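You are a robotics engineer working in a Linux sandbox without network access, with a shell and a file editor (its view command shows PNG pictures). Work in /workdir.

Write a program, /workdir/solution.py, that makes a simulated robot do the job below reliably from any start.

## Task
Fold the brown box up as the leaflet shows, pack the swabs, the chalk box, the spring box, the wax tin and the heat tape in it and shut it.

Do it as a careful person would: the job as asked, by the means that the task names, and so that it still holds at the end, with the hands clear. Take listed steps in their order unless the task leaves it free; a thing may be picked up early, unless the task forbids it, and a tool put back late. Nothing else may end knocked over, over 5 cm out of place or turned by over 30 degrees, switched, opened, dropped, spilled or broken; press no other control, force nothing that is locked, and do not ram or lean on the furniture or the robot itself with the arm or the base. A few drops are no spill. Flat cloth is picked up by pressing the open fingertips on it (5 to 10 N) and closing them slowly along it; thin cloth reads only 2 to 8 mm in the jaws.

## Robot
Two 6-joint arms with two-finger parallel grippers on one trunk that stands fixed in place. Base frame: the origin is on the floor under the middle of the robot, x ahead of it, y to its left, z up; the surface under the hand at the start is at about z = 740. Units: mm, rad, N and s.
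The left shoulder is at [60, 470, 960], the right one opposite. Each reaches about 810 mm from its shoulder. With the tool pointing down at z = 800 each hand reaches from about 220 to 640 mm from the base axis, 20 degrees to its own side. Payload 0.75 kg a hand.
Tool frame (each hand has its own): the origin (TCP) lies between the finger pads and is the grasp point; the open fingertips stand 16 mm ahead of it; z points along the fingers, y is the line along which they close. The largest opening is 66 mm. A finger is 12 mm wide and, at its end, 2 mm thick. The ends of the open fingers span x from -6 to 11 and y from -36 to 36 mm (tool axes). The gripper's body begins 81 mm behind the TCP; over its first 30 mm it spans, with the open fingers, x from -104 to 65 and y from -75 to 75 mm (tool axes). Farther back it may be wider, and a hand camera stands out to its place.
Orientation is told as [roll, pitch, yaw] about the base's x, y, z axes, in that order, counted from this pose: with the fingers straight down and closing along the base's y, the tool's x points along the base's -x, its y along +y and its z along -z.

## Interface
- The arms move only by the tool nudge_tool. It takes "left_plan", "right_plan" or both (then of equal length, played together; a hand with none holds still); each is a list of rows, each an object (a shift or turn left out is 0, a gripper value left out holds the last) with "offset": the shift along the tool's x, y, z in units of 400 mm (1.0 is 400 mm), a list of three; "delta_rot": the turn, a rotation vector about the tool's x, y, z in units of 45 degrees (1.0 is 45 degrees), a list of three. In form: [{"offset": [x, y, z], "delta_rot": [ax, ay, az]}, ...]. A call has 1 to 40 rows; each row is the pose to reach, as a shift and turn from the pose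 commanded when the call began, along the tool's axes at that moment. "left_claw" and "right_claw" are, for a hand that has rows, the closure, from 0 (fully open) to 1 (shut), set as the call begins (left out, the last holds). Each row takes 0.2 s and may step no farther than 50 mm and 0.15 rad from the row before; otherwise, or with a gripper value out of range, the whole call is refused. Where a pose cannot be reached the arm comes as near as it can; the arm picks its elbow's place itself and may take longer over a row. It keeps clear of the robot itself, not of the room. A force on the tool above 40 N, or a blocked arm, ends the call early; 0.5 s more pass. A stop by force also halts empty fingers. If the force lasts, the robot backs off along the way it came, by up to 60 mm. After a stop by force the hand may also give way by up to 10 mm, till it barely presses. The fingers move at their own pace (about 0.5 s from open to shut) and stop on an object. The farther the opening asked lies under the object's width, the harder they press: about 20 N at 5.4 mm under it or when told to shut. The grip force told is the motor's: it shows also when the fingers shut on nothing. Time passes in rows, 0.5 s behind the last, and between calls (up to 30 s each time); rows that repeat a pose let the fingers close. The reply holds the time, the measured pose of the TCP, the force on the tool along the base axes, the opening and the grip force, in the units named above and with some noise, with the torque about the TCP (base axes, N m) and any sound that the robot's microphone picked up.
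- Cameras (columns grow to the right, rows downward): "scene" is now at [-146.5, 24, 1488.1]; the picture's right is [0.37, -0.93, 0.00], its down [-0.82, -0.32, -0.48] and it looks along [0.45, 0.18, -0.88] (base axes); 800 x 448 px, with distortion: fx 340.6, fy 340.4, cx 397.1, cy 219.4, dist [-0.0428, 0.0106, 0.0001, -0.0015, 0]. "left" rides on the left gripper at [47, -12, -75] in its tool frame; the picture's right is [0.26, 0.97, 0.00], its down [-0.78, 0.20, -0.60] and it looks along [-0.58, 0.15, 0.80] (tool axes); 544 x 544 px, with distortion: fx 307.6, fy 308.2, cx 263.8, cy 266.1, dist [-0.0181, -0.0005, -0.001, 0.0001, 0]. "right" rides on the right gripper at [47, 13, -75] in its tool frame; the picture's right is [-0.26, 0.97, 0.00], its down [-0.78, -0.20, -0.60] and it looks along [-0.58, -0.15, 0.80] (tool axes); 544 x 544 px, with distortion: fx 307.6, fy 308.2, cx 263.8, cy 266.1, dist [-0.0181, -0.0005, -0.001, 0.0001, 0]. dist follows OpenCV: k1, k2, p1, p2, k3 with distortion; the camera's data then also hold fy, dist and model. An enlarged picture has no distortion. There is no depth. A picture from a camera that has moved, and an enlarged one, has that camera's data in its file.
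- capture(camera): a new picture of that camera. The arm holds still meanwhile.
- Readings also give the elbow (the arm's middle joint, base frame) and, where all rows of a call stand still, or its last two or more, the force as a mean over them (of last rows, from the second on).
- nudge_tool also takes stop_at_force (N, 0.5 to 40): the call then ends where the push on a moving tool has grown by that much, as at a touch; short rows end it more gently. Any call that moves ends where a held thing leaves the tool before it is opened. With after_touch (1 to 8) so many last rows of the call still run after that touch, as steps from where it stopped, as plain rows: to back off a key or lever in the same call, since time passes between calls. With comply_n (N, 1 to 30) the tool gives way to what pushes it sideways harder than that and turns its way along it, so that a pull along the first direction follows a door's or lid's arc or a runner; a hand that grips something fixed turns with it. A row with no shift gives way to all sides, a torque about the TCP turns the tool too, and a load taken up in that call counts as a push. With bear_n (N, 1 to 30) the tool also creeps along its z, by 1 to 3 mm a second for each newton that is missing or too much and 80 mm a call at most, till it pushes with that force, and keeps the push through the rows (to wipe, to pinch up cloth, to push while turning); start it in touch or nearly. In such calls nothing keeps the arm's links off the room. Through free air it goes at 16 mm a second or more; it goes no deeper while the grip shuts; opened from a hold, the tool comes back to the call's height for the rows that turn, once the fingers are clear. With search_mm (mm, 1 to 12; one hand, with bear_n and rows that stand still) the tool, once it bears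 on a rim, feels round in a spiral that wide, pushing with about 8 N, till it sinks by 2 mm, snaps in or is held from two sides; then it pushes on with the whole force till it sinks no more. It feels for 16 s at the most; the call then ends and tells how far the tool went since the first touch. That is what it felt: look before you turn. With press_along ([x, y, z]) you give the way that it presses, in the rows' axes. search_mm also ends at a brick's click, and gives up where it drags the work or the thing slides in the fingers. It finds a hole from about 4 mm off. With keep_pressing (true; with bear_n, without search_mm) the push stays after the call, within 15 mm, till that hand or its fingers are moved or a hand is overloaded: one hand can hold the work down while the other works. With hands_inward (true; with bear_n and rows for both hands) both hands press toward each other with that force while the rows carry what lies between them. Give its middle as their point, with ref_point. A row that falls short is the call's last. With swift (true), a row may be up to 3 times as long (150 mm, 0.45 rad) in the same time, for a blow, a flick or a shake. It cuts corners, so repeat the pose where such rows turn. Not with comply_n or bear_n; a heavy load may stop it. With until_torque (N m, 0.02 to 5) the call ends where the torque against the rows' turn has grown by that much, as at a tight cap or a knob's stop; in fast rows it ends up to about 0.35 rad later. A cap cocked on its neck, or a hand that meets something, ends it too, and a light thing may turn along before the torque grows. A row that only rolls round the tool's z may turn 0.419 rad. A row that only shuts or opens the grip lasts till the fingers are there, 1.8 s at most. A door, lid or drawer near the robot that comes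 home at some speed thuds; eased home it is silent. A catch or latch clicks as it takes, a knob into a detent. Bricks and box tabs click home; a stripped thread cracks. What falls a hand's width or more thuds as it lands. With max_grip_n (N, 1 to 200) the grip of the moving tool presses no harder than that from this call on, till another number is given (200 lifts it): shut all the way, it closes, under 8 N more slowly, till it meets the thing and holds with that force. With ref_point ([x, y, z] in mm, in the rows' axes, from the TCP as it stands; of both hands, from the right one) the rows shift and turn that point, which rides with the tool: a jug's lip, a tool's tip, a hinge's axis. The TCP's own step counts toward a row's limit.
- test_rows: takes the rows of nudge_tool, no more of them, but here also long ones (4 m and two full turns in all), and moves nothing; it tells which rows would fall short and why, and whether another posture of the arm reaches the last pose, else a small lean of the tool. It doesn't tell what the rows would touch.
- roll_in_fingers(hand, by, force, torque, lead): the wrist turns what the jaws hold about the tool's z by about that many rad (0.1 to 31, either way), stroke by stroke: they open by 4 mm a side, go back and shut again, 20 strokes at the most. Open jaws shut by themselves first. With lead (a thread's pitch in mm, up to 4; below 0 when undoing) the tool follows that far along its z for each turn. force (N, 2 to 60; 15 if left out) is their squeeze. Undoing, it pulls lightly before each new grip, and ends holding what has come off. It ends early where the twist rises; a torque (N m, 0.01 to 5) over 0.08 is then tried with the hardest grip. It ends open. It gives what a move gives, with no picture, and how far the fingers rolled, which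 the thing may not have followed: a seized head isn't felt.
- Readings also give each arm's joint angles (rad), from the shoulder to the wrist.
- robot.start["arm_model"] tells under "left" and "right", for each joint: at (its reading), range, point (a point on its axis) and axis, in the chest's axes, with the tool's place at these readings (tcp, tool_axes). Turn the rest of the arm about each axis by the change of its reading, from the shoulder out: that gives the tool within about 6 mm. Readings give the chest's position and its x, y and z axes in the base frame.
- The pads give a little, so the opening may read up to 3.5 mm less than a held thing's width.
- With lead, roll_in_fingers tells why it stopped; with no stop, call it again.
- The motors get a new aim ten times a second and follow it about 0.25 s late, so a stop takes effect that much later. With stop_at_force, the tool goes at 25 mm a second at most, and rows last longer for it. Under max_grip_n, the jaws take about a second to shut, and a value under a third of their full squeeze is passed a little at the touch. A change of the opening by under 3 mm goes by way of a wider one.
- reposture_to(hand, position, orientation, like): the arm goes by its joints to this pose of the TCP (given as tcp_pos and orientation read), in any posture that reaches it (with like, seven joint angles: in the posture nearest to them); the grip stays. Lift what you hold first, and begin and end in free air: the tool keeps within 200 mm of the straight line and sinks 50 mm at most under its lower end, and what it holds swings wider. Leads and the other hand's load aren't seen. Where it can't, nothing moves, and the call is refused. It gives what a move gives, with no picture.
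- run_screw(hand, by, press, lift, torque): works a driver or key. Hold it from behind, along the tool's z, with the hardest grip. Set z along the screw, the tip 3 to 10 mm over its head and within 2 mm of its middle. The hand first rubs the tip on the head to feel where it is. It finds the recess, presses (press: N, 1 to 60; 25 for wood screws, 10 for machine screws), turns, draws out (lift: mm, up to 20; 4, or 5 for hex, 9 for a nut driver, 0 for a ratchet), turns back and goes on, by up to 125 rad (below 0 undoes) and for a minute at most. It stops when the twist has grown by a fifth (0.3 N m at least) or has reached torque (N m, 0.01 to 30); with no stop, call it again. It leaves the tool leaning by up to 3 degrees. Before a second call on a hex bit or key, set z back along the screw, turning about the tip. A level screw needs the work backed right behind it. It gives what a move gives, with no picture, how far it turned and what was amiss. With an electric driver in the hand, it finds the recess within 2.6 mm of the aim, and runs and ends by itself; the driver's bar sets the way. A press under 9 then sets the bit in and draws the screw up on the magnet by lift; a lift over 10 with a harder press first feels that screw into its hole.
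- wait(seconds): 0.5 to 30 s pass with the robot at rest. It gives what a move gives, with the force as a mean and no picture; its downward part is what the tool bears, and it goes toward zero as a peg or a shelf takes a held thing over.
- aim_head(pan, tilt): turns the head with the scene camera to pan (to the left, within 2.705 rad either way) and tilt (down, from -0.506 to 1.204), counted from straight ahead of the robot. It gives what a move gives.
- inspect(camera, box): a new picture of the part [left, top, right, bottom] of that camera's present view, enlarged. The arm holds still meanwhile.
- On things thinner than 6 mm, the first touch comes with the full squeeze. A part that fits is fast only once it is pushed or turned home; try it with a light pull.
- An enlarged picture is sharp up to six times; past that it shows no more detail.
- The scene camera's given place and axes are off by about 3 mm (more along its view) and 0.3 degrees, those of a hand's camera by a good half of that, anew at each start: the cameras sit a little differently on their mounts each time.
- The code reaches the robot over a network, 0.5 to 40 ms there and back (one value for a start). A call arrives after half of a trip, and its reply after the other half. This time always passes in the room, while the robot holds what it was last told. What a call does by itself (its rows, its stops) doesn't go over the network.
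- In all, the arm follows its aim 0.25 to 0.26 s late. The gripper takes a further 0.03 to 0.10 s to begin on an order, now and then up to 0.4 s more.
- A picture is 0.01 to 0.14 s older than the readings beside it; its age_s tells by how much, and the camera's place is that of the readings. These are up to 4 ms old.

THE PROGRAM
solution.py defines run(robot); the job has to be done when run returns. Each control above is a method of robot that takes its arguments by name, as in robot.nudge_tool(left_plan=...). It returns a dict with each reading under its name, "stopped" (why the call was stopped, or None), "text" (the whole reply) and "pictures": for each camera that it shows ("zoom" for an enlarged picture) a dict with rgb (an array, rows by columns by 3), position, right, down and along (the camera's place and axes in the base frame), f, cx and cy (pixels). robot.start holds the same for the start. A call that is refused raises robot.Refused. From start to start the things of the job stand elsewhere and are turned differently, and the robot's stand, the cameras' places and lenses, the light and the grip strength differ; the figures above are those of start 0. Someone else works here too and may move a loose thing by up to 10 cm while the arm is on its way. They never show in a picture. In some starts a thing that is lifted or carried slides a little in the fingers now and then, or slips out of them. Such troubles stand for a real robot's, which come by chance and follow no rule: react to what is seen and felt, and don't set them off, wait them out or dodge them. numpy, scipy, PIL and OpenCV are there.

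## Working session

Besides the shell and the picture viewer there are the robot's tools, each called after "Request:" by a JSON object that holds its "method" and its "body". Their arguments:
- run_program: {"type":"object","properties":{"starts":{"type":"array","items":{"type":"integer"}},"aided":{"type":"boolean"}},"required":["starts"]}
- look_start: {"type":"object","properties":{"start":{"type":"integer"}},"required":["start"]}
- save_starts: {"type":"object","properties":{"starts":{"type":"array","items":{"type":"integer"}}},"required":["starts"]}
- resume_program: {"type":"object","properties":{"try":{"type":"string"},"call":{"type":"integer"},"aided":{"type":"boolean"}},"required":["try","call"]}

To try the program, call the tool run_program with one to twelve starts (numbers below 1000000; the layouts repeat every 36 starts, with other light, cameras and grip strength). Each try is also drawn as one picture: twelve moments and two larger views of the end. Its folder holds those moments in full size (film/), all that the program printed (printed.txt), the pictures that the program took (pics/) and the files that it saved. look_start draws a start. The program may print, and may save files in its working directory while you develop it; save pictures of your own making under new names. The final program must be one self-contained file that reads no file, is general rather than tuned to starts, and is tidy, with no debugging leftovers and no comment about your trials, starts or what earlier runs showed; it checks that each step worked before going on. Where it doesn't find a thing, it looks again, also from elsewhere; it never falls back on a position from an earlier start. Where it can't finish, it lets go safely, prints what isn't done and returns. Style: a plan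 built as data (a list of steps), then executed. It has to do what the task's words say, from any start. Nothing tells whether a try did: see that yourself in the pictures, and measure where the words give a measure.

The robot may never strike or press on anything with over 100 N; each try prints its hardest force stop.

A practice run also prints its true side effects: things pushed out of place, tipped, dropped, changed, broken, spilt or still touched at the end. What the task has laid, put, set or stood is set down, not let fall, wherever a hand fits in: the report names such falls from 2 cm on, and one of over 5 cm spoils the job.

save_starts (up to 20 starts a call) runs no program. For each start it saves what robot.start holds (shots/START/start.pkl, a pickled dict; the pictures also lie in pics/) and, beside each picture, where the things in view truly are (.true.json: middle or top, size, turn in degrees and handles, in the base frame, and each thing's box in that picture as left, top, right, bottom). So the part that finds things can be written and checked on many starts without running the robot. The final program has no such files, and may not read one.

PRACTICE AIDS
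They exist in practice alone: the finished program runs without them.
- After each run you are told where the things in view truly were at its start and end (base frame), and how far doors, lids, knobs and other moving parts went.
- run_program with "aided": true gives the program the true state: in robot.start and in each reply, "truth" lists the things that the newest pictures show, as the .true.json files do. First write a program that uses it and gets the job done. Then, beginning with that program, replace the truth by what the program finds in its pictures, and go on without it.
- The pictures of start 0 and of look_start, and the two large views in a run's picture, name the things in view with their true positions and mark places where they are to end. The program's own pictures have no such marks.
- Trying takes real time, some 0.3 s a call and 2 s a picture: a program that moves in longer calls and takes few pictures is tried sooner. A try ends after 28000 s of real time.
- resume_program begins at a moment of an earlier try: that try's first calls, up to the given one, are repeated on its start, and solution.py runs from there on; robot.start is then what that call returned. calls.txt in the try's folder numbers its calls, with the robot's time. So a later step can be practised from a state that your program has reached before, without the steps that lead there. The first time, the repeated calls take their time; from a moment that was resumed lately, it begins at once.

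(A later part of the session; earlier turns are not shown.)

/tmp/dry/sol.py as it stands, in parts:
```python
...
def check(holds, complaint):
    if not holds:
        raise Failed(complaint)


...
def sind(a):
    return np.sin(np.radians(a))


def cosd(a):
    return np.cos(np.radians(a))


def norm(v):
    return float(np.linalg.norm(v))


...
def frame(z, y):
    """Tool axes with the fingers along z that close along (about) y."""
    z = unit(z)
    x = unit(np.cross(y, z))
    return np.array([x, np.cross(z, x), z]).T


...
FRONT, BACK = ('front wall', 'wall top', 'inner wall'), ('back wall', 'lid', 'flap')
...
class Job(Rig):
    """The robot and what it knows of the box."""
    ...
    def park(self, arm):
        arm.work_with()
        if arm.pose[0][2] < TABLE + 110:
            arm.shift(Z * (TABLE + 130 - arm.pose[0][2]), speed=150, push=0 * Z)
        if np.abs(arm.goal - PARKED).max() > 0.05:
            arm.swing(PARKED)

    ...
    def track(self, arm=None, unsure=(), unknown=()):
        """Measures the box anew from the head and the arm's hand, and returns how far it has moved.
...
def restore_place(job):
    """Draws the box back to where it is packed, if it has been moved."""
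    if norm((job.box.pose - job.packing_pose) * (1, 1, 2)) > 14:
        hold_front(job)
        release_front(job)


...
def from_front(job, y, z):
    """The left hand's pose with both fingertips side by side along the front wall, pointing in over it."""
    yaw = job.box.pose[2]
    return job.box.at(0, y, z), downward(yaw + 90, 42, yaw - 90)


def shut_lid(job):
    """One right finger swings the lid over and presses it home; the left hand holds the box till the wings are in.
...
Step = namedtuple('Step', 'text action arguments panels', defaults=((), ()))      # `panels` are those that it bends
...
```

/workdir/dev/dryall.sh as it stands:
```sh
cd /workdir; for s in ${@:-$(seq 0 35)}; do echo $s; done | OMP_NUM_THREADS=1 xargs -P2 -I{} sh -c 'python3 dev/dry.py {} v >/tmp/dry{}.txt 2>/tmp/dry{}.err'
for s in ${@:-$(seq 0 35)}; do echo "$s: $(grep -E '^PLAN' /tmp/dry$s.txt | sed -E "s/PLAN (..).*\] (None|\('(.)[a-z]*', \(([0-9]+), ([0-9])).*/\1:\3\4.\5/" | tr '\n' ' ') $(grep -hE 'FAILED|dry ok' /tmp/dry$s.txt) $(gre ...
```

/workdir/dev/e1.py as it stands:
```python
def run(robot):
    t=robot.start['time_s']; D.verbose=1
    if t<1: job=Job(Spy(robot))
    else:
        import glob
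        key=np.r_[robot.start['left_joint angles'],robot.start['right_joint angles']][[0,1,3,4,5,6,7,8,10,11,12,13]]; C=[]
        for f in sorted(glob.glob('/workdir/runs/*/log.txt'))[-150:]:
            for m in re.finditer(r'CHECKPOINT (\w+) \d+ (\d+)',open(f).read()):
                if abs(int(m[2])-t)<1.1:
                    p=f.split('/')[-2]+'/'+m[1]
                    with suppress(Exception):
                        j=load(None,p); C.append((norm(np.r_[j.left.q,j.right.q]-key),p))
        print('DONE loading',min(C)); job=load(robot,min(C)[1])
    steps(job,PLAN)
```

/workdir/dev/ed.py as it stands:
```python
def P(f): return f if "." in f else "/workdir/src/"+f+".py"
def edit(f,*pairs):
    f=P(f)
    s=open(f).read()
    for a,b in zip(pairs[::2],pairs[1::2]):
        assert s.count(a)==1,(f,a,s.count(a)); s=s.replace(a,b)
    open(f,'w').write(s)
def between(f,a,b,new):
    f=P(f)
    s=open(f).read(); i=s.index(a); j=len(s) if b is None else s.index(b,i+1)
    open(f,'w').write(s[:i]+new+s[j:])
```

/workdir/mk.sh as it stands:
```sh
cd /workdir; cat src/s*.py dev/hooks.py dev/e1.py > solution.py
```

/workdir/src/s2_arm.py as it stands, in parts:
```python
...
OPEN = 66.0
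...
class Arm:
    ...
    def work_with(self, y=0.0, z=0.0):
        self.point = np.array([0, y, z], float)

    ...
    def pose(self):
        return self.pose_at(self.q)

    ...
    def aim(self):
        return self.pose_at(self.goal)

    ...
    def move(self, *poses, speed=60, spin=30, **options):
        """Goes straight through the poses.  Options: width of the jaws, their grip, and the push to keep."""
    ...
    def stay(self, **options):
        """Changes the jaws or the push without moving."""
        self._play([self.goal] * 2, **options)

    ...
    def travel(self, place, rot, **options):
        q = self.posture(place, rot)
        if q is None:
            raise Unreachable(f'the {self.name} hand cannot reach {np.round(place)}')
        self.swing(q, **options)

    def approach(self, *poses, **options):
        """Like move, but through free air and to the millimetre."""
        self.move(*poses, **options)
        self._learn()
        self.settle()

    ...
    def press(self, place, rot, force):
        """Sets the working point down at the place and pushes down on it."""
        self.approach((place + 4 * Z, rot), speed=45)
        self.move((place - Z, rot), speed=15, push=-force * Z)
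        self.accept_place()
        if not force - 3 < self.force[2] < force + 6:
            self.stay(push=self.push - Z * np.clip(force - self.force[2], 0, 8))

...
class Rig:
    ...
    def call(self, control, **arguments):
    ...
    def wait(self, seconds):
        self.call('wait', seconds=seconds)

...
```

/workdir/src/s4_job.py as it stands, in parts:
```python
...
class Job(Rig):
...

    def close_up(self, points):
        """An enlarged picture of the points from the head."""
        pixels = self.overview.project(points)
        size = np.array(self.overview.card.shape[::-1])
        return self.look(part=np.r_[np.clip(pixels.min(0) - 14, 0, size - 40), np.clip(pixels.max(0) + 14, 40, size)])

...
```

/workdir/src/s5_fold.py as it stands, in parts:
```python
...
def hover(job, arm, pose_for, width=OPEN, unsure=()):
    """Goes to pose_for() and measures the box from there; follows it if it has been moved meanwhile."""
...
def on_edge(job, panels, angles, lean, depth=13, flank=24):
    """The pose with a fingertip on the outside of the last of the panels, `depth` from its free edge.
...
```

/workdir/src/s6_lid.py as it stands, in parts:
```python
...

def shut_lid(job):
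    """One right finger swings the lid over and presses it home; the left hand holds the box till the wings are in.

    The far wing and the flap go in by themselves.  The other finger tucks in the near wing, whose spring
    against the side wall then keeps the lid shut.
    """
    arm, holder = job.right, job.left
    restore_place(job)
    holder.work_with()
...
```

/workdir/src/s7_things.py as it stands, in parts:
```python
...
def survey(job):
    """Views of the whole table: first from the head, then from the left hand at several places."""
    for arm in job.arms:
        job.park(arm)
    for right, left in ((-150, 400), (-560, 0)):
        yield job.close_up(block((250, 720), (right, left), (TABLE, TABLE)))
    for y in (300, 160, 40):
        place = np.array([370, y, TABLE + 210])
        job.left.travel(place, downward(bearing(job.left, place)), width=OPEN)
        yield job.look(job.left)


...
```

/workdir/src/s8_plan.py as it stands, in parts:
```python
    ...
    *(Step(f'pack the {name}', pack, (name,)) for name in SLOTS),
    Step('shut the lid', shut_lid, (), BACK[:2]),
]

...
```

```bash
cd /workdir/dev; cat > t2x.py <<'E'
from ed import *
between('s6_lid',"def shut_lid(job):",None,'''def lid_turn(job):
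    """How far the lid has come over from lying flat; it is shut at 180 degrees."""
    return job.box.angles['back wall'] + job.box.angles['lid']


def on_lid(job, total, aside=48, tilt=-6):
    """The right hand's pose with one fingertip on the outside of the lid, which has come over by `total`."""
    lid = job.box.angles['lid']
    bend = lid + np.clip((total - lid_turn(job)) / 3, 0, max(0, 20 - lid))
    bend = total - 90 if total > 125 else max(total - 90, bend)
    place, rot = on_edge(job, BACK[:2], (total - bend, bend), np.clip(104 - total, 42, 40 + total), 40, 15)
    across = job.box.rot @ (-cosd(tilt), sind(tilt) * sind(total), sind(tilt) * cosd(total))
    return place - aside * job.box.rot[:, 0], frame(rot[:, 2] - across * (across @ rot[:, 2]), across)


def swing_lid(job):
    """One right finger swings the lid over till its wings are in, while the left hand holds the box.

    The far wing goes in by itself.  The other finger tucks in the near wing, whose spring against the
    side wall then keeps the lid from rising again.
    """
    if lid_turn(job) > 140:
        return
    arm, holder = job.right, job.left
    restore_place(job)
    holder.work_with()
    hover(job, holder, lambda: from_front(job, 110, 100), unsure=BACK[:2])
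    holder.press(*from_front(job, 86, 54), 24)
    holder.stay(push=-17 * Z)
    arm.work_with(-OPEN / 2)
    way = [on_lid(job, total, 66, np.interp(total, (45, 95), (18, 27)))
           for total in np.linspace(min(lid_turn(job) - 8, 95), 100, 14)]
    arm.travel(way[0][0] - 80 * way[0][1][:, 2], way[0][1], width=OPEN)
    arm.approach(way[0])
    arm.move(*way[1:], speed=100)
    arm.move(on_lid(job, 112, 56, 27), *[on_lid(job, total, 41, 27) for total in (121, 130, 138, 146)],
             speed=35, push=4 * job.box.rot[:, 0])
    check(norm(arm.pose[0] - arm.aim[0]) < 14, 'the wings do not go inside the side walls')
    arm.move(on_lid(job, 147), push=0 * Z)
    holder.move(from_front(job, 92, 62), from_front(job, 140, 100), push=0 * Z)
    job.box.angles.update({'back wall': 90, 'lid': 57, 'near wing': 88, 'far wing': 88})


def guide_flap(job):
    """Leads a flap that stands on the front wall into the box, with the left fingers as a ramp."""
    arm, guide = job.right, job.left
    arm.move(on_lid(job, 158), push=0 * Z)
    guide.work_with()
    guide.travel(*from_front(job, 140, 100), width=OPEN)
    guide.move(from_front(job, 115, 64), from_front(job, 84, 62), speed=30)
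    arm.move(on_lid(job, 170), speed=25)
    guide.move(from_front(job, 105, 66), from_front(job, 140, 100))


def press_lid(job):
    """The right finger presses the lid home, with the flap inside the front wall."""
    arm = job.right

    def sinks(*totals):
        arm.move(*[on_lid(job, total) for total in totals], speed=35, push=-4 * Z)
        return arm.pose[0][2] < arm.aim[0][2] + 9

    swing_lid(job)
    arm.work_with(-OPEN / 2)
    if norm(arm.aim[0] - on_lid(job, 147)[0]) > 5:
        hover(job, arm, lambda: on_lid(job, min(lid_turn(job) - 10, 150)))
    if not sinks(155, 164, 173):
        guide_flap(job)
        check(sinks(173), 'the flap does not go inside the front wall')
    check(sinks(177, 180), 'the lid does not go home')
    job.wait(8)
    arm.move(on_lid(job, 170), on_lid(job, 150), push=0 * Z)
    job.box.angles.update({'back wall': 90, 'lid': 90})
    job.park(arm)
    job.track(job.left, unknown=BACK[:2])
    check(lid_turn(job) > 175, 'the lid does not stay shut')
''')
edit('s8_plan',"""    Step('shut the lid', shut_lid, (), BACK[:2]),
""","""    Step('swing the lid over with its wings inside', swing_lid, (), BACK[:2]),
    Step('press the lid shut', press_lid, (), BACK[:2]),
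    Step('take the hands away', Job.park_both),
""")
edit('s4_job',"""    def close_up(self, points):""","""    def park_both(self):
        for arm in self.arms:
            self.park(arm)

    def close_up(self, points):""",
"""    for arm in job.arms:
        job.park(arm)
    job.call('aim_head'""","""    job.park_both()
    job.call('aim_head'""")
edit('s7_things',"""    for arm in job.arms:
        job.park(arm)
    for right""","""    job.park_both()
    for right""")
E
python t2x.py; cd ..; sh mk.sh; sh dev/dryall.sh 35 3 | grep -v "^DRY leaf" | cut -c1-150; grep CHECKPOINT runs/081_start10/log.txt | tail -2; sed -n 1,60p src/s3_vision.py
```

```text
35: sw:l12.0 ch:l22.0 sp:l22.0 wa:l30.0 he:l0.0  dry ok 903 s 0 views 
3: wa:l0.0 sw:l12.0 ch:l22.1 sp:l22.0 wa:l30.0 he:l30.0  dry ok 934 s 0 views 
CHECKPOINT c25 640 1059 B390,-50,741,-1 t0 nS=90 fS=90 FW=89 BW=27 WT=86 IW=93 nF=90 fF=90 nB=90
CHECKPOINT fail 712 1222 B392,-29,741,-1 t0 nS=90 fS=90 FW=90 BW=90 WT=93 IW=86 fF=90 lid=67 flap=77 nW=88 fW=88
# ---------------------------------------------------------------- the box

CARD = 3.0


def _panels():
    """Name -> (parent, point on the crease, direction away from it, outline) on the flat blank.

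    The origin is the middle of the floor, y points to the front wall and x to the far side.
    """
    def mirrored(*half):
        return list(half) + [(-x, y) for x, y in half[::-1]]

    panels = {
        'floor': (None, (0, 98), (0, -1), mirrored((106.5, -96.6), (106.5, 96.6))),
        'front wall': ('floor', (0, 96.6), (0, 1), mirrored((108, 96.6), (108, 144.6))),
        'wall top': ('front wall', (0, 144.6), (0, 1), mirrored((104, 144.6), (103.6, 151.4))),
        'inner wall': ('wall top', (0, 151.4), (0, 1), mirrored((103.6, 151.4), (101, 196.7))),
        'back wall': ('floor', (0, -96.6), (0, -1), mirrored((106.5, -96.6), (106.5, -144.8))),
        'lid': ('back wall', (0, -144.8), (0, -1), mirrored((103, -144.8), (103, -327.5))),
        'flap': ('lid', (0, -327.5), (0, -1), mirrored((97.5, -327.5), (86, -367)))}
    for side, s in (('near', -1), ('far', 1)):
        for name, parent, point, away, outline in (
                ('side', 'floor', (106.5, 0), (1, 0), [(106.5, -93.7), (154.7, -93.7), (154.7, 93.7), (106.5, 93.7)]),
                ('front ear', side + ' side', (131, 93.2), (0, 1),
                 [(110, 93.2), (153, 93.2), (153, 133), (143, 152.5), (110, 152.5)]),
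                ('back ear', side + ' side', (131, -93.2), (0, -1),
                 [(110, -93.2), (153, -93.2), (153, -129), (143, -149), (110, -149)]),
                ('tab', 'inner wall', (59, 196.7), (0, 1), [(41, 196), (77, 196), (75, 199.7), (43, 199.7)]),
                ('wing', 'lid', (103, -250), (1, 0), [(103, -151), (110, -153), (120, -160), (130, -171.5),
                                                      (136, -181.5), (142, -195), (142, -305.5), (103, -321)])):
            flip = np.array([s, 1])
            panels[f'{side} {name}'] = (parent, point * flip, away * flip, outline * flip)
    return {name: (parent, np.r_[point, CARD / 2], np.r_[away, 0.], np.array(outline, float))
            for name, (parent, point, away, outline) in panels.items()}


def _rims():
    """Points along the rims of both faces of all panels: panel number, place and tangent."""
    rows = []
    for number, (_, _, _, outline) in enumerate(PANELS.values()):
        for a, b in zip(outline, np.roll(outline, -1, 0)):
            for t in np.linspace(0.002, 0.998, 2 + int(norm(b - a) / 4)):
                rows += [(number, np.r_[a + (b - a) * t, z], np.r_[unit(b - a), 0]) for z in (0, CARD)]
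    return [np.array(part) for part in zip(*rows)]


PANELS = _panels()
RIM_PANEL, RIM_POINT, RIM_TANGENT = _rims()


class Box:
    """The place of the box (x, y, yaw) and the angles of its creases."""

    def __init__(self, pose, angles=None):
        self.pose = np.array(pose, float)
        self.angles = dict(angles or dict.fromkeys(PANELS, 0.0))

    @property
    def rot(self):
```

Request:
{"method": "resume_program", "body": {"try": "081_start10", "call": 640, "aided": true}}

```text
start 10: the program ran to its end; ended at 1236 s after 81 calls; force stops 1, the hardest at 40 N; side effects: none; picture: runs/088_start10/film.png
truly, at the start (base frame, mm): brown box middle [392.0, -155.0, 741.0], turned 154.0 degrees; swabs middle [303.0, 113.0, 750.0], turned 82.0 degrees; brown box inside top [391.0, -157.0, 743.0], turned 154.0 degrees; chalk box middle [502.0, 268.0, 749.0], turned -59.0 degrees; spring box middle [607.0, 93.0, 750.0], turned 20.0 degrees; wax tin middle [324.0, 290.0, 750.0], turned 26.0 degrees; heat tape middle [444.0, 150.0, 749.0], turned -72.0 degrees; brown box right side middle [274.0, -97.0, 741.0], turned to 0.0 degrees (shut 90.0, open 0.0); brown box right front ear middle [329.0, 12.0, 741.0], turned to -0.0 degrees (shut 90.0, open 0.0); brown box front wall middle [445.0, -47.0, 741.0], turned to -0.0 degrees (shut 90.0, open 0.0); brown box wall top middle [457.0, -22.0, 741.0], turned to -0.0 degrees (shut 90.0, open 0.0); brown box right back ear middle [221.0, -205.0, 741.0], turned to 0.0 degrees (shut 90.0, open 0.0); brown box inner wall middle [469.0, 2.0, 741.0], turned to 0.0 degrees (shut 90.0, open 0.0); brown box back wall middle [338.0, -263.0, 741.0], turned to -0.0 degrees (shut 90.0, open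 0.0); brown box left side middle [509.0, -213.0, 741.0], turned to 0.0 degrees (shut 90.0, open 0.0); brown box left front ear middle [563.0, -103.0, 741.0], turned to -0.0 degrees (shut 90.0, open 0.0)
truly, at the end (base frame, mm): brown box middle [426.0, -25.0, 741.0], turned 174.0 degrees; swabs middle [423.0, -4.0, 753.0], turned 92.0 degrees; brown box inside top [426.0, -27.0, 743.0], turned 174.0 degrees; chalk box middle [483.0, 6.0, 752.0], turned -6.0 degrees; spring box middle [373.0, -68.0, 753.0], turned -95.0 degrees; wax tin middle [459.0, -86.0, 753.0], turned -24.0 degrees; heat tape middle [368.0, 8.0, 752.0], turned -61.0 degrees; cross bar middle [352.0, 705.0, 749.0], turned 1.0 degrees; spacer block middle [525.0, 708.0, 751.0], turned -3.0 degrees; baby sleeve middle [371.0, 773.0, 746.0], turned -91.0 degrees
truly, parts that move: brown box right side turns from 90 (shut) to 0 (open) degrees: 0 at the start, 0 to 152.5 on the way, 89.3 at the end; brown box right front ear turns from 90 (shut) to 0 (open) degrees: -0 at the start, -43.5 to 154.3 on the way, 89.6 at the end; brown box front wall turns from 90 (shut) to 0 (open) degrees: -0 at the start, -2.3 to 90.6 on the way, 89.4 at the end; brown box wall top turns from 90 (shut) to 0 (open) degrees: -0 at the start, -0.3 to 97.9 on the way, 90.1 at the end; brown box right back ear turns from 90 (shut) to 0 (open) degrees: 0 at the start, -44 to 155.6 on the way, 90 at the end; brown box inner wall turns from 90 (shut) to 0 (open) degrees: 0 at the start, 0 to 109.4 on the way, 89.1 at the end; brown box back wall turns from 90 (shut) to 0 (open) degrees: -0 at the start, -0.7 to 90.5 on the way, 90.5 at the end; brown box left side turns from 90 (shut) to 0 (open) degrees: 0 at the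 start, 0 to 150.5 on the way, 89.6 at the end
DONE loading (0.0014857431087581389, '081_start10/c25')
Could not press the lid shut: the flap does not go inside the front wall.
Could not press the lid shut: the flap does not go inside the front wall.
Could not press the lid shut: the flap does not go inside the front wall.
Could not press the lid shut: the flap does not go inside the front wall.
FAILED 26 press the lid shut B426,-26,741,-5 t0 nS=89 FW=89 BW=90 WT=90 IW=89 nB=90 lid=77 flap=93 nW=87
```

```bash
cd /workdir; cut -c1-170 runs/088_start10/log.txt | head -50
```

```text
DONE loading (0.0014857431087581389, '081_start10/c25')
641 1063 hover+3 l e [ 0.  -2.7  2.7] z102.7 w 65.9 F [10 -8 -6] B390,-50,741,-1 t0 nS=90 fS=90 FW=89 WT=86 IW=93 nF=90 fF=90 fB=90 flap=78
643 1063 track [384.6 -48.4  -0.1] bw=25/nan l=3/nan [352  28] [85 10] | B390,-50,741,-1 t0 
644 1065 swing_lid+12 l e [-0.8  0.6 -0.6] z57.4 w 65.9 F [-7  7  5] B390,-50,741,-1 t0 nB=90
645 1067 swing_lid+12 l e [-1.3 -0.6  0.7] z53.7 w 65.9 F [ 3 -4 20] B390,-49,741,-1 t0 
646 1068 swing_lid+12 l e [-0.1  0.1 -0.5] z53.2 w 65.9 F [ 2 -2 20] B390,-49,742,-1 t0 WT=89 IW=90
647 1069 swing_lid+13 l e [-0.1  0.1 -0.3] z53.4 w 65.9 F [-3  2 14] B390,-49,741,-1 t0 
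648 1073 swing_lid+17 r e [1.4 0.4 1. ] z90.0 w 65.9 F [ 2 -1  5] o14 B390,-49,741,-1 t0 nW=62
649 1076 swing_lid+18 r e [-0.7 -1.1 -0.4] z50.2 w 65.9 F [ 3 -2  5] o15 B390,-49,741,-1 t0 
650 1080 swing_lid+19 r e [1.5 0.1 0.3] z190.1 w 65.9 F [-3 -9  1] o14 B390,-49,741,-1 t0 lid=10
651 1085 swing_lid+20 r e [ 2.7 -0.8  1.1] z132.3 w 65.9 F [-6 -7  6] o15 B390,-49,741,0 t0 lid=55 nW=98
652 1088 swing_lid+23 r e [ 2.2 -1.1  2.4] z131.1 w 65.9 F [-6 -7  3] o15 B390,-49,741,-1 t0 nW=87
653 1090 swing_lid+24 l e [ 0.8 -3.2 -2.4] z97.6 w 65.9 F [ 9 -8 -7] B388,-40,741,0 t0 lid=53
CHECKPOINT c26 653 1090 B388,-40,741,0 t0 nS=90 FW=89 WT=90 IW=89 nF=90 fF=90 lid=53 flap=78 nW=87
654 1093 sinks+1 r e [ 3.2  2.9 10.7] z79.3 w 65.0 F [ -6 -12  18] B391,-32,741,-2 t0 lid=78
655 1095 guide_flap+3 r e [-1.4 -1.9 -0.9] z103.6 w 65.9 F [ 7  8 -7] B391,-33,741,-1 t0 lid=69 flap=76
656 1096 guide_flap+5 l e [ 0.2 -2.5 -1.7] z98.3 w 65.9 F [ 7 -6 -6] B391,-33,741,-1 t0 
657 1100 guide_flap+6 l e [ 2.5  3.5 -2.5] z59.5 w 65.9 F [-7 10  3] B392,-32,741,-2 t0 flap=95
658 1102 guide_flap+7 r e [3.6 2.5 8. ] z84.0 w 65.6 F [-5 -8  9] B395,-28,741,-2 t0 lid=77 flap=135
659 1104 guide_flap+8 l e [-0.5 -1.3  2.7] z102.7 w 65.9 F [ 8 -7 -7] B394,-28,741,-2 t0 lid=79 flap=91
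660 1106 sinks+1 r e [ 4.   4.1 11.4] z80.0 w 65.0 F [-5 -9 17] B395,-27,741,-2 t0 lid=77 flap=93
Could not press the lid shut: the flap does not go inside the front wall.
661 1107 draw_back+5 r e [-1.7  1.3  1.1] z87.0 w 65.9 F [ 5  5 -6] B395,-27,741,-2 t0 
662 1109 draw_back+8 r e [-2.6 -0.5  0.5] z139.6 w 65.9 F [ 8  9 -6] B395,-27,741,-2 t0 
663 1110 draw_back+5 l e [ 0.1 -0.3  2. ] z108.0 w 65.9 F [ 2 -2 -6] B395,-27,741,-2 t0 
664 1112 draw_back+8 l e [-0.6 -1.4  2.1] z162.5 w 65.9 F [ 8 -6 -5] B395,-27,741,-2 t0 BW=90
665 1116 park+5 l e [-0.2 -1.   1.4] z303.4 w 65.9 F [ 1  0 -6] B395,-27,741,-2 t0 
666 1122 park+5 r e [ 1.6  0.1 -0.5] z300.8 w 65.9 F [ 2  1 -6] B395,-27,741,-2 t0 
667 1122 track [388.9 -24.8  -1.7] bw=92/nan l=77/nan [287   9] | B395,-27,741,-2 t0 
668 1127 hover+3 r e [-2.6 -2.3 -2.2] z120.2 w 65.9 F [-1 -3  4] B395,-27,741,-2 t0 
672 1127 track [388.9 -24.8  -1.7]  [195   4] [26 82] [234   9] [195   4] | B395,-27,741,-2 t0 
673 1131 sinks+1 r e [ 4.6  5.5 14.3] z82.9 w 64.6 F [ -6 -11  21] B400,-15,741,-4 t0 
674 1133 guide_flap+3 r e [-0.7 -2.2 -1.4] z103.2 w 65.9 F [ 5  7 -7] B400,-16,741,-4 t0 BW=86 lid=82 flap=88
675 1136 guide_flap+5 l e [ 0.1 -0.3  0.5] z100.5 w 65.9 F [3 0 5] B400,-16,741,-4 t0 
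676 1140 guide_flap+6 l e [ 2.9  0.5 -0.1] z61.9 w 65.9 F [-6  7  4] B404,-34,741,-3 t0 
677 1142 guide_flap+7 r e [ 2.6  1.9 10.4] z86.3 w 65.0 F [ -8 -13  14] B404,-34,741,-3 t0 lid=77 flap=94
678 1145 guide_flap+8 l e [-0.2 -0.9  1.3] z101.3 w 65.9 F [ 9 -7 -7] B404,-33,741,-3 t0 BW=90
679 1146 sinks+1 r e [ 4.9  5.4 17.5] z86.1 w 65.0 F [ -6 -10  20] B406,-30,741,-3 t0 
Could not press the lid shut: the flap does not go inside the front wall.
680 1147 draw_back+5 r e [-0.7 -0.4  0.8] z92.4 w 65.9 F [ 0  1 -6] B406,-30,741,-3 t0 
681 1150 draw_back+8 r e [ 0.8 -0.9 -0.5] z144.2 w 65.9 F [ 6  8 -6] B406,-30,741,-3 t0 
682 1151 draw_back+5 l e [-1.1 -0.7  0.9] z105.5 w 65.9 F [ 3 -2 -6] B406,-30,741,-3 t0 
683 1153 draw_back+8 l e [-0.6 -0.3  0.1] z159.2 w 65.9 F [ 9 -6 -5] B406,-30,741,-3 t0 
684 1157 park+5 l e [1.3 0.1 2.1] z304.1 w 65.9 F [ 1  0 -7] B406,-30,741,-3 t0 
685 1161 park+5 r e [0.5 0.3 1.3] z302.6 w 65.9 F [ 1  1 -6] B406,-30,741,-3 t0 
686 1161 track [399.6 -25.2  -2.9] bw=89/nan l=79/nan [297  15] | B406,-30,741,-3 t0 
687 1166 hover+3 r e [0.8 1.2 3.2] z125.5 w 65.9 F [-1 -2  4] B406,-30,741,-3 t0 
691 1166 track [401.3 -23.4  -2.8]  [209   9] [19 91] [296   8] [208   9] | B406,-30,741,-3 t0 
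692 1169 sinks+1 r e [ 4.3  3.1 14.7] z83.3 w 64.6 F [ -8 -13  21] B411,-18,741,-5 t0 
693 1171 guide_flap+3 r e [ 1.3 -1.6  1.1] z105.6 w 65.9 F [ 8 10 -7] B410,-19,741,-5 t0 BW=86 lid=82 flap=88
```

```bash
cd /workdir/dev; cat > t2x.py <<'E'
from ed import *
between('s6_lid',"def guide_flap(job):","def press_lid",'''def guide_flap(job):
    """The left fingertips push in a flap that has come down on the front wall."""
    arm, guide = job.right, job.left
    arm.move(on_lid(job, 162), push=0 * Z)
    guide.work_with()
    guide.travel(*from_front(job, 140, 100), width=OPEN)
    job.box.angles['lid'] = 72
    job.track()
    guide.move(from_front(job, 115, 76), from_front(job, 80, 75), speed=30)
    arm.move(on_lid(job, 170), speed=25)
    guide.move(from_front(job, 105, 76), from_front(job, 140, 100))


''')
E
python t2x.py; cd ..; sh mk.sh
```

```text
(no output)
```

Request:
{"method": "resume_program", "body": {"try": "081_start10", "call": 640, "aided": true}}

```text
start 10: the program ran to its end; ended at 1130 s after 29 calls; force stops 0; side effects: none; picture: runs/089_start10/film.png
truly, at the start (base frame, mm): brown box middle [392.0, -155.0, 741.0], turned 154.0 degrees; swabs middle [303.0, 113.0, 750.0], turned 82.0 degrees; brown box inside top [391.0, -157.0, 743.0], turned 154.0 degrees; chalk box middle [502.0, 268.0, 749.0], turned -59.0 degrees; spring box middle [607.0, 93.0, 750.0], turned 20.0 degrees; wax tin middle [324.0, 290.0, 750.0], turned 26.0 degrees; heat tape middle [444.0, 150.0, 749.0], turned -72.0 degrees; brown box right side middle [274.0, -97.0, 741.0], turned to 0.0 degrees (shut 90.0, open 0.0); brown box right front ear middle [329.0, 12.0, 741.0], turned to -0.0 degrees (shut 90.0, open 0.0); brown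 box front wall middle [445.0, -47.0, 741.0], turned to -0.0 degrees (shut 90.0, open 0.0); brown box wall top middle [457.0, -22.0, 741.0], turned to -0.0 degrees (shut 90.0, open 0.0); brown box right back ear middle [221.0, -205.0, 741.0], turned to 0.0 degrees (shut 90.0, open 0.0); brown box inner wall middle [469.0, 2.0, 741.0], turned to 0.0 degrees (shut 90.0, open 0.0); brown box back wall middle [338.0, -263.0, 741.0], turned to -0.0 degrees (shut 90.0, open 0.0); brown box left side middle [509.0, -213.0, 741.0], turned to 0.0 degrees (shut 90.0, open 0.0); brown box left front ear middle [563.0, -103.0, 741.0], turned to -0.0 degrees (shut 90.0, open 0.0)
truly, at the end (base frame, mm): brown box middle [392.0, -42.0, 741.0], turned 178.0 degrees; brown box inside top [392.0, -44.0, 743.0], turned 178.0 degrees; cross bar middle [352.0, 705.0, 749.0], turned 1.0 degrees; spacer block middle [525.0, 708.0, 751.0], turned -3.0 degrees; baby sleeve middle [371.0, 773.0, 746.0], turned -91.0 degrees; brown box back wall middle [389.0, -139.0, 766.0], turned to 89.2 degrees (shut 90.0, open 0.0)
truly, parts that move: brown box right side turns from 90 (shut) to 0 (open) degrees: 0 at the start, 0 to 89.8 on the way, 89.7 at the end; brown box right front ear turns from 90 (shut) to 0 (open) degrees: -0 at the start, -0 to 89.6 on the way, 89.6 at the end; brown box front wall turns from 90 (shut) to 0 (open) degrees: -0 at the start, -0 to 89.4 on the way, 89.4 at the end; brown box wall top turns from 90 (shut) to 0 (open) degrees: -0 at the start, -0 to 92.8 on the way, 92.7 at the end; brown box right back ear turns from 90 (shut) to 0 (open) degrees: 0 at the start, 0 to 90.1 on the way, 89.5 at the end; brown box inner wall turns from 90 (shut) to 0 (open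) degrees: 0 at the start, 0 to 93.3 on the way, 86.4 at the end; brown box back wall turns from 90 (shut) to 0 (open) degrees: -0 at the start, -0 to 90.5 on the way, 89.2 at the end; brown box left side turns from 90 (shut) to 0 (open) degrees: 0 at the start, 0 to 89.7 on the way, 89.6 at the end
DONE loading (0.0014857431087581389, '081_start10/c25')
DONE B392,-42,741,-2 t0 BW=89
```

```bash
cd /workdir; cut -c1-170 runs/089_start10/log.txt | sed -n 14,36p
```

```text
CHECKPOINT c26 653 1090 B389,-45,741,0 t0 nS=90 FW=89 BW=90 WT=93 IW=86 nB=90 lid=55 flap=78 nW=88
654 1093 sinks+1 r e [ 1.3  5.3 11.9] z80.5 w 65.0 F [ -7 -12  19] B392,-35,741,-1 t0 lid=78
655 1094 guide_flap+3 r e [-4.1  0.  -1.2] z94.0 w 65.9 F [ 4  7 -6] B391,-36,741,-1 t0 BW=88 lid=74 flap=76
656 1096 guide_flap+5 l e [ 0.1 -2.6 -2.6] z97.4 w 65.9 F [ 7 -6 -6] B391,-36,741,-1 t0 
657 1096 track [385.3 -33.8  -0.6]  [207  10] | B391,-36,741,-1 t0 
658 1099 guide_flap+8 l e [ 3.3  0.9 -1.1] z73.9 w 65.9 F [-7  9  4] B392,-37,741,-1 t0 flap=107
659 1101 guide_flap+9 r e [0.7 0.9 3.1] z79.0 w 65.9 F [ -6 -10   5] B392,-42,741,-2 t0 lid=84 flap=91
660 1104 guide_flap+10 l e [-0.6 -2.2  2.9] z102.9 w 65.9 F [ 9 -7 -6] B392,-42,741,-2 t0 
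661 1105 sinks+1 r e [-1.3  1.6 -1.3] z67.3 w 65.9 F [-1 -3  5] B392,-42,741,-2 t0 lid=88
662 1107 sinks+1 r e [-2.   2.2 -0.7] z50.5 w 65.9 F [-1 -4  8] B392,-42,741,-2 t0 lid=93 flap=87
664 1118 press_lid+17 r e [-5.3  1.6  0.9] z123.3 w 65.9 F [ 6  9 -5] B392,-42,741,-2 t0 
665 1123 park+5 r e [ 0.9 -0.4  1.4] z302.7 w 65.9 F [ 0  1 -4] B392,-42,741,-2 t0 
667 1123 track [385.  -40.5  -1.3] bw=91/nan l=94/93 [240  14] [127   2] | B392,-42,741,-2 t0 
CHECKPOINT c27 667 1123 B392,-42,741,-2 t0 nS=90 fS=90 FW=89 WT=93 IW=86 lid=93 flap=87 nW=88 fW=88
668 1126 park+3 l e [ 0.5 -0.6  2.3] z127.6 w 65.9 F [ 1  0 -7] B392,-42,741,-2 t0 
669 1130 park+5 l e [-0.4 -1.6  0.9] z302.9 w 65.9 F [ 0 -1 -6] B392,-42,741,-2 t0 
CHECKPOINT c28 669 1130 B392,-42,741,-2 t0 BW=89
DONE B392,-42,741,-2 t0 BW=89
```

Request:
{"method": "run_program", "body": {"starts": [34,35,36,38,39,42], "aided": true}}

```text
start 34: the program ran to its end; ended at 1001 s after 563 calls; force stops 0; side effects: none; picture: runs/090_start34/film.png
truly, at the start (base frame, mm): brown box middle [420.0, -307.0, 741.0], turned 177.0 degrees; swabs middle [375.0, 177.0, 750.0], turned -5.0 degrees; brown box inside top [420.0, -309.0, 743.0], turned 177.0 degrees; chalk box middle [413.0, -22.0, 749.0], turned -158.0 degrees; spring box middle [564.0, -63.0, 750.0], turned 172.0 degrees; wax tin middle [290.0, -31.0, 750.0], turned 12.0 degrees; heat tape middle [467.0, 72.0, 749.0], turned -53.0 degrees; brown box right front ear middle [297.0, -177.0, 741.0], turned to -0.0 degrees (shut 90.0, open 0.0); brown box front wall middle [427.0, -186.0, 741.0], turned to -0.0 degrees (shut 90.0, open 0.0); brown box wall top middle [429.0, -159.0, 741.0], turned to -0.0 degrees (shut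 90.0, open 0.0); brown box right side middle [290.0, -299.0, 741.0], turned to 0.0 degrees (shut 90.0, open 0.0); brown box inner wall middle [431.0, -132.0, 741.0], turned to 0.0 degrees (shut 90.0, open 0.0); brown box left front ear middle [558.0, -192.0, 741.0], turned to -0.0 degrees (shut 90.0, open 0.0); brown box right back ear middle [283.0, -419.0, 741.0], turned to 0.0 degrees (shut 90.0, open 0.0); brown box back wall middle [413.0, -428.0, 741.0], turned to -0.0 degrees (shut 90.0, open 0.0); brown box left side middle [551.0, -315.0, 741.0], turned to 0.0 degrees (shut 90.0, open 0.0)
truly, at the end (base frame, mm): brown box middle [372.0, -27.0, 741.0], turned 179.0 degrees; brown box inside top [372.0, -29.0, 743.0], turned 179.0 degrees; cross bar middle [352.0, 505.0, 749.0], turned 1.0 degrees; baby sleeve middle [371.0, 573.0, 746.0], turned -91.0 degrees; spacer block middle [525.0, 508.0, 751.0], turned -3.0 degrees; box leaflet middle [739.0, -399.0, 873.0], turned -73.0 degrees
truly, parts that move: brown box right front ear turns from 90 (shut) to 0 (open) degrees: -0 at the start, -47.3 to 153.9 on the way, 89.6 at the end; brown box front wall turns from 90 (shut) to 0 (open) degrees: -0 at the start, -1 to 90.6 on the way, 89.4 at the end; brown box wall top turns from 90 (shut) to 0 (open) degrees: -0 at the start, -0.2 to 97.8 on the way, 92.5 at the end; brown box right side turns from 90 (shut) to 0 (open) degrees: 0 at the start, 0 to 153.6 on the way, 89.5 at the end; brown box inner wall turns from 90 (shut) to 0 (open) degrees: 0 at the start, 0 to 109.3 on the way, 86.6 at the end; brown box left front ear turns from 90 (shut) to 0 (open) degrees: -0 at the start, -35.4 to 150.3 on the way, 89.6 at the end; brown box right back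 ear turns from 90 (shut) to 0 (open) degrees: 0 at the start, -47.7 to 153.5 on the way, 89.8 at the end; brown box back wall turns from 90 (shut) to 0 (open) degrees: -0 at the start, -2.2 to 29.6 on the way, 29.2 at the end
DONE B372,-27,741,-1 t0

start 35: the program ran to its end; ended at 844 s after 478 calls; force stops 0; side effects: none; picture: runs/090_start35/film.png
truly, at the start (base frame, mm): brown box middle [371.0, -149.0, 741.0], turned 152.0 degrees; swabs middle [523.0, 146.0, 750.0], turned -37.0 degrees; brown box inside top [370.0, -151.0, 743.0], turned 152.0 degrees; chalk box middle [473.0, 239.0, 749.0], turned -93.0 degrees; spring box middle [386.0, 289.0, 750.0], turned 68.0 degrees; wax tin middle [417.0, 120.0, 750.0], turned -95.0 degrees; heat tape middle [289.0, 138.0, 749.0], turned -67.0 degrees; brown box right side middle [256.0, -87.0, 741.0], turned to 0.0 degrees (shut 90.0, open 0.0); brown box front wall middle [428.0, -43.0, 741.0], turned to -0.0 degrees (shut 90.0, open 0.0); brown box right front ear middle [314.0, 20.0, 741.0], turned to 0.0 degrees (shut 90.0, open 0.0); brown box wall top middle [441.0, -19.0, 741.0], turned to -0.0 degrees (shut 90.0, open 0.0); brown box inner wall middle [454.0, 5.0, 741.0], turned to -0.0 degrees (shut 90.0, open 0.0); brown box back wall middle [313.0, -256.0, 741.0], turned to -0.0 degrees (shut 90.0, open 0.0); brown box right back ear middle [199.0, -193.0, 741.0], turned to 0.0 degrees (shut 90.0, open 0.0); brown box left side middle [486.0, -211.0, 741.0], turned to 0.0 degrees (shut 90.0, open 0.0); brown box left front ear middle [544.0, -104.0, 741.0], turned to -0.0 degrees (shut 90.0, open 0.0)
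truly, at the end (base frame, mm): brown box middle [373.0, -26.0, 741.0], turned -178.0 degrees; brown box inside top [374.0, -27.0, 743.0], turned -178.0 degrees; cross bar middle [352.0, 605.0, 749.0], turned 1.0 degrees; spacer block middle [525.0, 608.0, 751.0], turned -3.0 degrees; baby sleeve middle [371.0, 673.0, 746.0], turned -91.0 degrees
truly, parts that move: brown box right side turns from 90 (shut) to 0 (open) degrees: 0 at the start, 0 to 152.1 on the way, 89.5 at the end; brown box front wall turns from 90 (shut) to 0 (open) degrees: -0 at the start, -2.1 to 90.5 on the way, 89.4 at the end; brown box right front ear turns from 90 (shut) to 0 (open) degrees: 0 at the start, -42.5 to 154 on the way, 89.6 at the end; brown box wall top turns from 90 (shut) to 0 (open) degrees: -0 at the start, -0.2 to 97.8 on the way, 89.7 at the end; brown box inner wall turns from 90 (shut) to 0 (open) degrees: -0 at the start, -0 to 108.7 on the way, 89.5 at the end; brown box back wall turns from 90 (shut) to 0 (open) degrees: -0 at the start, -1.2 to 27.2 on the way, 26.9 at the end; brown box right back ear turns from 90 (shut) to 0 (open) degrees: 0 at the start, -43 to 154.7 on the way, 89.9 at the end; brown box left side turns from 90 (shut) to 0 (open) degrees: 0 at the start, 0 to 150 on the way, 89.4 at the end
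DONE B373,-26,741,2 t0

start 36: the program ran to its end; ended at 899 s after 502 calls; force stops 0; side effects: none; picture: runs/090_start36/film.png
truly, at the start (base frame, mm): brown box middle [372.0, -133.0, 741.0], turned 162.0 degrees; swabs middle [421.0, 139.0, 750.0], turned -171.0 degrees; brown box inside top [372.0, -135.0, 743.0], turned 162.0 degrees; chalk box middle [290.0, 211.0, 749.0], turned 11.0 degrees; spring box middle [567.0, -2.0, 750.0], turned 16.0 degrees; wax tin middle [535.0, 100.0, 750.0], turned 59.0 degrees; heat tape middle [580.0, 225.0, 749.0], turned -55.0 degrees; brown box right side middle [248.0, -92.0, 741.0], turned to 0.0 degrees (shut 90.0, open 0.0); brown box front wall middle [410.0, -18.0, 741.0], turned to -0.0 degrees (shut 90.0, open 0.0); brown box wall top middle [419.0, 8.0, 741.0], turned to -0.0 degrees (shut 90.0, open 0.0); brown box right front ear middle [287.0, 24.0, 741.0], turned to -0.0 degrees (shut 90.0, open 0.0); brown box back wall middle [334.0, -248.0, 741.0], turned to 0.0 degrees (shut 90.0, open 0.0); brown box inner wall middle [428.0, 33.0, 741.0], turned to 0.0 degrees (shut 90.0, open 0.0); brown box right back ear middle [211.0, -206.0, 741.0], turned to 0.0 degrees (shut 90.0, open 0.0); brown box left side middle [496.0, -174.0, 741.0], turned to 0.0 degrees (shut 90.0, open 0.0); brown box left front ear middle [535.0, -58.0, 741.0], turned to -0.0 degrees (shut 90.0, open 0.0)
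truly, at the end (base frame, mm): brown box middle [380.0, -40.0, 741.0], turned 180.0 degrees; brown box inside top [380.0, -42.0, 743.0], turned 180.0 degrees; cross bar middle [352.0, 605.0, 749.0], turned 1.0 degrees; spacer block middle [525.0, 608.0, 751.0], turned -3.0 degrees; baby sleeve middle [371.0, 673.0, 746.0], turned -91.0 degrees; brown box back wall middle [380.0, -137.0, 766.0], turned to 90.5 degrees (shut 90.0, open 0.0)
truly, parts that move: brown box right side turns from 90 (shut) to 0 (open) degrees: 0 at the start, 0 to 154.5 on the way, 89.8 at the end; brown box front wall turns from 90 (shut) to 0 (open) degrees: -0 at the start, -3.8 to 90.6 on the way, 89.4 at the end; brown box wall top turns from 90 (shut) to 0 (open) degrees: -0 at the start, -0.3 to 98 on the way, 89.9 at the end; brown box right front ear turns from 90 (shut) to 0 (open) degrees: -0 at the start, -52.2 to 154.1 on the way, 89.6 at the end; brown box back wall turns from 90 (shut) to 0 (open) degrees: 0 at the start, -1.2 to 90.5 on the way, 90.5 at the end; brown box inner wall turns from 90 (shut) to 0 (open) degrees: 0 at the start, 0 to 108.3 on the way, 89.2 at the end; brown box right back ear turns from 90 (shut) to 0 (open) degrees: 0 at the start, -52.7 to 154.2 on the way, 89.9 at the end; brown box left side turns from 90 (shut) to 0 (open) degrees: 0 at the start, 0 to 150.2 on the way, 89.4 at the end
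DONE B380,-40,741,0 t0 BW=90

start 38: the program ran to its end; ended at 924 s after 516 calls; force stops 0; side effects: none; picture: runs/090_start38/film.png
truly, at the start (base frame, mm): brown box middle [438.0, -260.0, 741.0], turned -175.0 degrees; swabs middle [284.0, 151.0, 750.0], turned 89.0 degrees; brown box inside top [438.0, -262.0, 743.0], turned -175.0 degrees; chalk box middle [489.0, 22.0, 749.0], turned 142.0 degrees; spring box middle [616.0, -49.0, 750.0], turned 164.0 degrees; wax tin middle [305.0, 2.0, 750.0], turned -72.0 degrees; heat tape middle [393.0, 1.0, 749.0], turned 23.0 degrees; brown box right side middle [308.0, -271.0, 741.0], turned to 0.0 degrees (shut 90.0, open 0.0); brown box right front ear middle [297.0, -149.0, 741.0], turned to -0.0 degrees (shut 90.0, open 0.0); brown box front wall middle [427.0, -140.0, 741.0], turned to -0.0 degrees (shut 90.0, open 0.0); brown box right back ear middle [318.0, -391.0, 741.0], turned to 0.0 degrees (shut 90.0, open 0.0); brown box back wall middle [448.0, -380.0, 741.0], turned to -0.0 degrees (shut 90.0, open 0.0); brown box wall top middle [425.0, -112.0, 741.0], turned to -0.0 degrees (shut 90.0, open 0.0); brown box inner wall middle [422.0, -86.0, 741.0], turned to 0.0 degrees (shut 90.0, open 0.0); brown box left side middle [568.0, -248.0, 741.0], turned to 0.0 degrees (shut 90.0, open 0.0); brown box left front ear middle [557.0, -126.0, 741.0], turned to -0.0 degrees (shut 90.0, open 0.0)
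truly, at the end (base frame, mm): brown box middle [379.0, -27.0, 741.0], turned 178.0 degrees; brown box inside top [378.0, -29.0, 743.0], turned 178.0 degrees; cross bar middle [352.0, 505.0, 749.0], turned 1.0 degrees; baby sleeve middle [371.0, 573.0, 746.0], turned -91.0 degrees; spacer block middle [525.0, 508.0, 751.0], turned -3.0 degrees
truly, parts that move: brown box right side turns from 90 (shut) to 0 (open) degrees: 0 at the start, 0 to 153 on the way, 89.6 at the end; brown box right front ear turns from 90 (shut) to 0 (open) degrees: -0 at the start, -45.7 to 154.3 on the way, 89.6 at the end; brown box front wall turns from 90 (shut) to 0 (open) degrees: -0 at the start, -2.8 to 90.6 on the way, 89.4 at the end; brown box right back ear turns from 90 (shut) to 0 (open) degrees: 0 at the start, -46.1 to 154 on the way, 89.9 at the end; brown box back wall turns from 90 (shut) to 0 (open) degrees: -0 at the start, -1.3 to 23.6 on the way, 23.4 at the end; brown box wall top turns from 90 (shut) to 0 (open) degrees: -0 at the start, -0.2 to 97.8 on the way, 93.3 at the end; brown box inner wall turns from 90 (shut) to 0 (open) degrees: 0 at the start, 0 to 109.1 on the way, 85.8 at the end; brown box left side turns from 90 (shut) to 0 (open) degrees: 0 at the start, 0 to 150.9 on the way, 89.8 at the end
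DONE B379,-27,741,-2 t0

start 39: the program ran to its end; ended at 835 s after 452 calls; force stops 0; side effects: none; picture: runs/090_start39/film.png
truly, at the start (base frame, mm): brown box middle [448.0, -107.0, 741.0], turned 146.0 degrees; swabs middle [502.0, 284.0, 750.0], turned 86.0 degrees; brown box inside top [447.0, -108.0, 743.0], turned 146.0 degrees; chalk box middle [270.0, 243.0, 749.0], turned -83.0 degrees; spring box middle [357.0, 202.0, 750.0], turned 147.0 degrees; wax tin middle [466.0, 149.0, 750.0], turned -44.0 degrees; heat tape middle [602.0, 136.0, 749.0], turned 83.0 degrees; brown box right side middle [340.0, -33.0, 741.0], turned to 0.0 degrees (shut 90.0, open 0.0); brown box right back ear middle [272.0, -132.0, 741.0], turned to 0.0 degrees (shut 90.0, open 0.0); brown box right front ear middle [410.0, 68.0, 741.0], turned to -0.0 degrees (shut 90.0, open 0.0); brown box back wall middle [380.0, -206.0, 741.0], turned to -0.0 degrees (shut 90.0, open 0.0); brown box right lid wing middle [213.0, -236.0, 741.0], turned to 0.0 degrees (shut 90.0, open 0.0); brown box front wall middle [516.0, -7.0, 741.0], turned to -0.0 degrees (shut 90.0, open 0.0); brown box lid middle [314.0, -302.0, 741.0], turned to 0.0 degrees (shut 90.0, open 0.0); brown box wall top middle [532.0, 15.0, 741.0], turned to -0.0 degrees (shut 90.0, open 0.0); cross bar middle [352.0, 655.0, 749.0], turned 1.0 degrees
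truly, at the end (base frame, mm): brown box middle [390.0, -24.0, 741.0], turned 180.0 degrees; brown box inside top [390.0, -25.0, 743.0], turned 180.0 degrees; cross bar middle [352.0, 655.0, 749.0], turned 1.0 degrees; spacer block middle [525.0, 658.0, 751.0], turned -3.0 degrees; baby sleeve middle [371.0, 723.0, 746.0], turned -91.0 degrees
truly, parts that move: brown box right side turns from 90 (shut) to 0 (open) degrees: 0 at the start, 0 to 152.3 on the way, 89.4 at the end; brown box right back ear turns from 90 (shut) to 0 (open) degrees: 0 at the start, -43.4 to 154.8 on the way, 89.9 at the end; brown box right front ear turns from 90 (shut) to 0 (open) degrees: -0 at the start, -42.9 to 154.4 on the way, 89.6 at the end; brown box back wall turns from 90 (shut) to 0 (open) degrees: -0 at the start, -1.3 to 31 on the way, 30.8 at the end; brown box right lid wing turns from 90 (shut) to 0 (open) degrees: 0 at the start, 0 to 108 on the way, 87.8 at the end; brown box front wall turns from 90 (shut) to 0 (open) degrees: -0 at the start, -4.5 to 90.6 on the way, 89.4 at the end; brown box lid turns from 90 (shut) to 0 (open) degrees: 0 at the start, -6.8 to 91.7 on the way, 91.7 at the end; brown box wall top turns from 90 (shut) to 0 (open) degrees: -0 at the start, -0.2 to 98 on the way, 89.4 at the end
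DONE B390,-24,741,0 t0

start 42: the program ran to its end; ended at 898 s after 498 calls; force stops 0; side effects: none; picture: runs/090_start42/film.png
truly, at the start (base frame, mm): brown box middle [511.0, -368.0, 741.0], turned 179.0 degrees; swabs middle [546.0, 245.0, 750.0], turned 72.0 degrees; brown box inside top [511.0, -370.0, 743.0], turned 179.0 degrees; chalk box middle [525.0, 72.0, 749.0], turned -112.0 degrees; spring box middle [344.0, 145.0, 750.0], turned -102.0 degrees; wax tin middle [317.0, 16.0, 750.0], turned 88.0 degrees; heat tape middle [425.0, 78.0, 749.0], turned -98.0 degrees; brown box right front ear middle [382.0, -244.0, 741.0], turned to -0.0 degrees (shut 90.0, open 0.0); brown box wall top middle [513.0, -220.0, 741.0], turned to -0.0 degrees (shut 90.0, open 0.0); brown box inner wall middle [513.0, -193.0, 741.0], turned to 0.0 degrees (shut 90.0, open 0.0); brown box front wall middle [513.0, -247.0, 741.0], turned to -0.0 degrees (shut 90.0, open 0.0); brown box right side middle [381.0, -367.0, 741.0], turned to 0.0 degrees (shut 90.0, open 0.0); brown box right back ear middle [380.0, -487.0, 741.0], turned to 0.0 degrees (shut 90.0, open 0.0); brown box left front ear middle [643.0, -247.0, 741.0], turned to -0.0 degrees (shut 90.0, open 0.0); brown box back wall middle [510.0, -489.0, 741.0], turned to -0.0 degrees (shut 90.0, open 0.0); brown box left side middle [642.0, -370.0, 741.0], turned to 0.0 degrees (shut 90.0, open 0.0)
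truly, at the end (base frame, mm): brown box middle [383.0, -23.0, 741.0], turned -180.0 degrees; brown box inside top [383.0, -25.0, 743.0], turned -180.0 degrees; cross bar middle [402.0, 555.0, 749.0], turned 1.0 degrees; baby sleeve middle [421.0, 623.0, 746.0], turned -91.0 degrees; spacer block middle [575.0, 558.0, 751.0], turned -3.0 degrees
truly, parts that move: brown box right front ear turns from 90 (shut) to 0 (open) degrees: -0 at the start, -44.6 to 154.4 on the way, 89.6 at the end; brown box wall top turns from 90 (shut) to 0 (open) degrees: -0 at the start, -0.2 to 97.9 on the way, 90.9 at the end; brown box inner wall turns from 90 (shut) to 0 (open) degrees: 0 at the start, 0 to 109.4 on the way, 88.2 at the end; brown box front wall turns from 90 (shut) to 0 (open) degrees: -0 at the start, -2.7 to 90.6 on the way, 89.4 at the end; brown box right side turns from 90 (shut) to 0 (open) degrees: 0 at the start, 0 to 152.7 on the way, 89.5 at the end; brown box right back ear turns from 90 (shut) to 0 (open) degrees: 0 at the start, -45 to 153.3 on the way, 89.7 at the end; brown box left front ear turns from 90 (shut) to 0 (open) degrees: -0 at the start, -36.8 to 151.2 on the way, 89.6 at the end; brown box back wall turns from 90 (shut) to 0 (open) degrees: -0 at the start, -1.1 to 29.6 on the way, 29 at the end
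DONE B383,-23,741,0 t0
```

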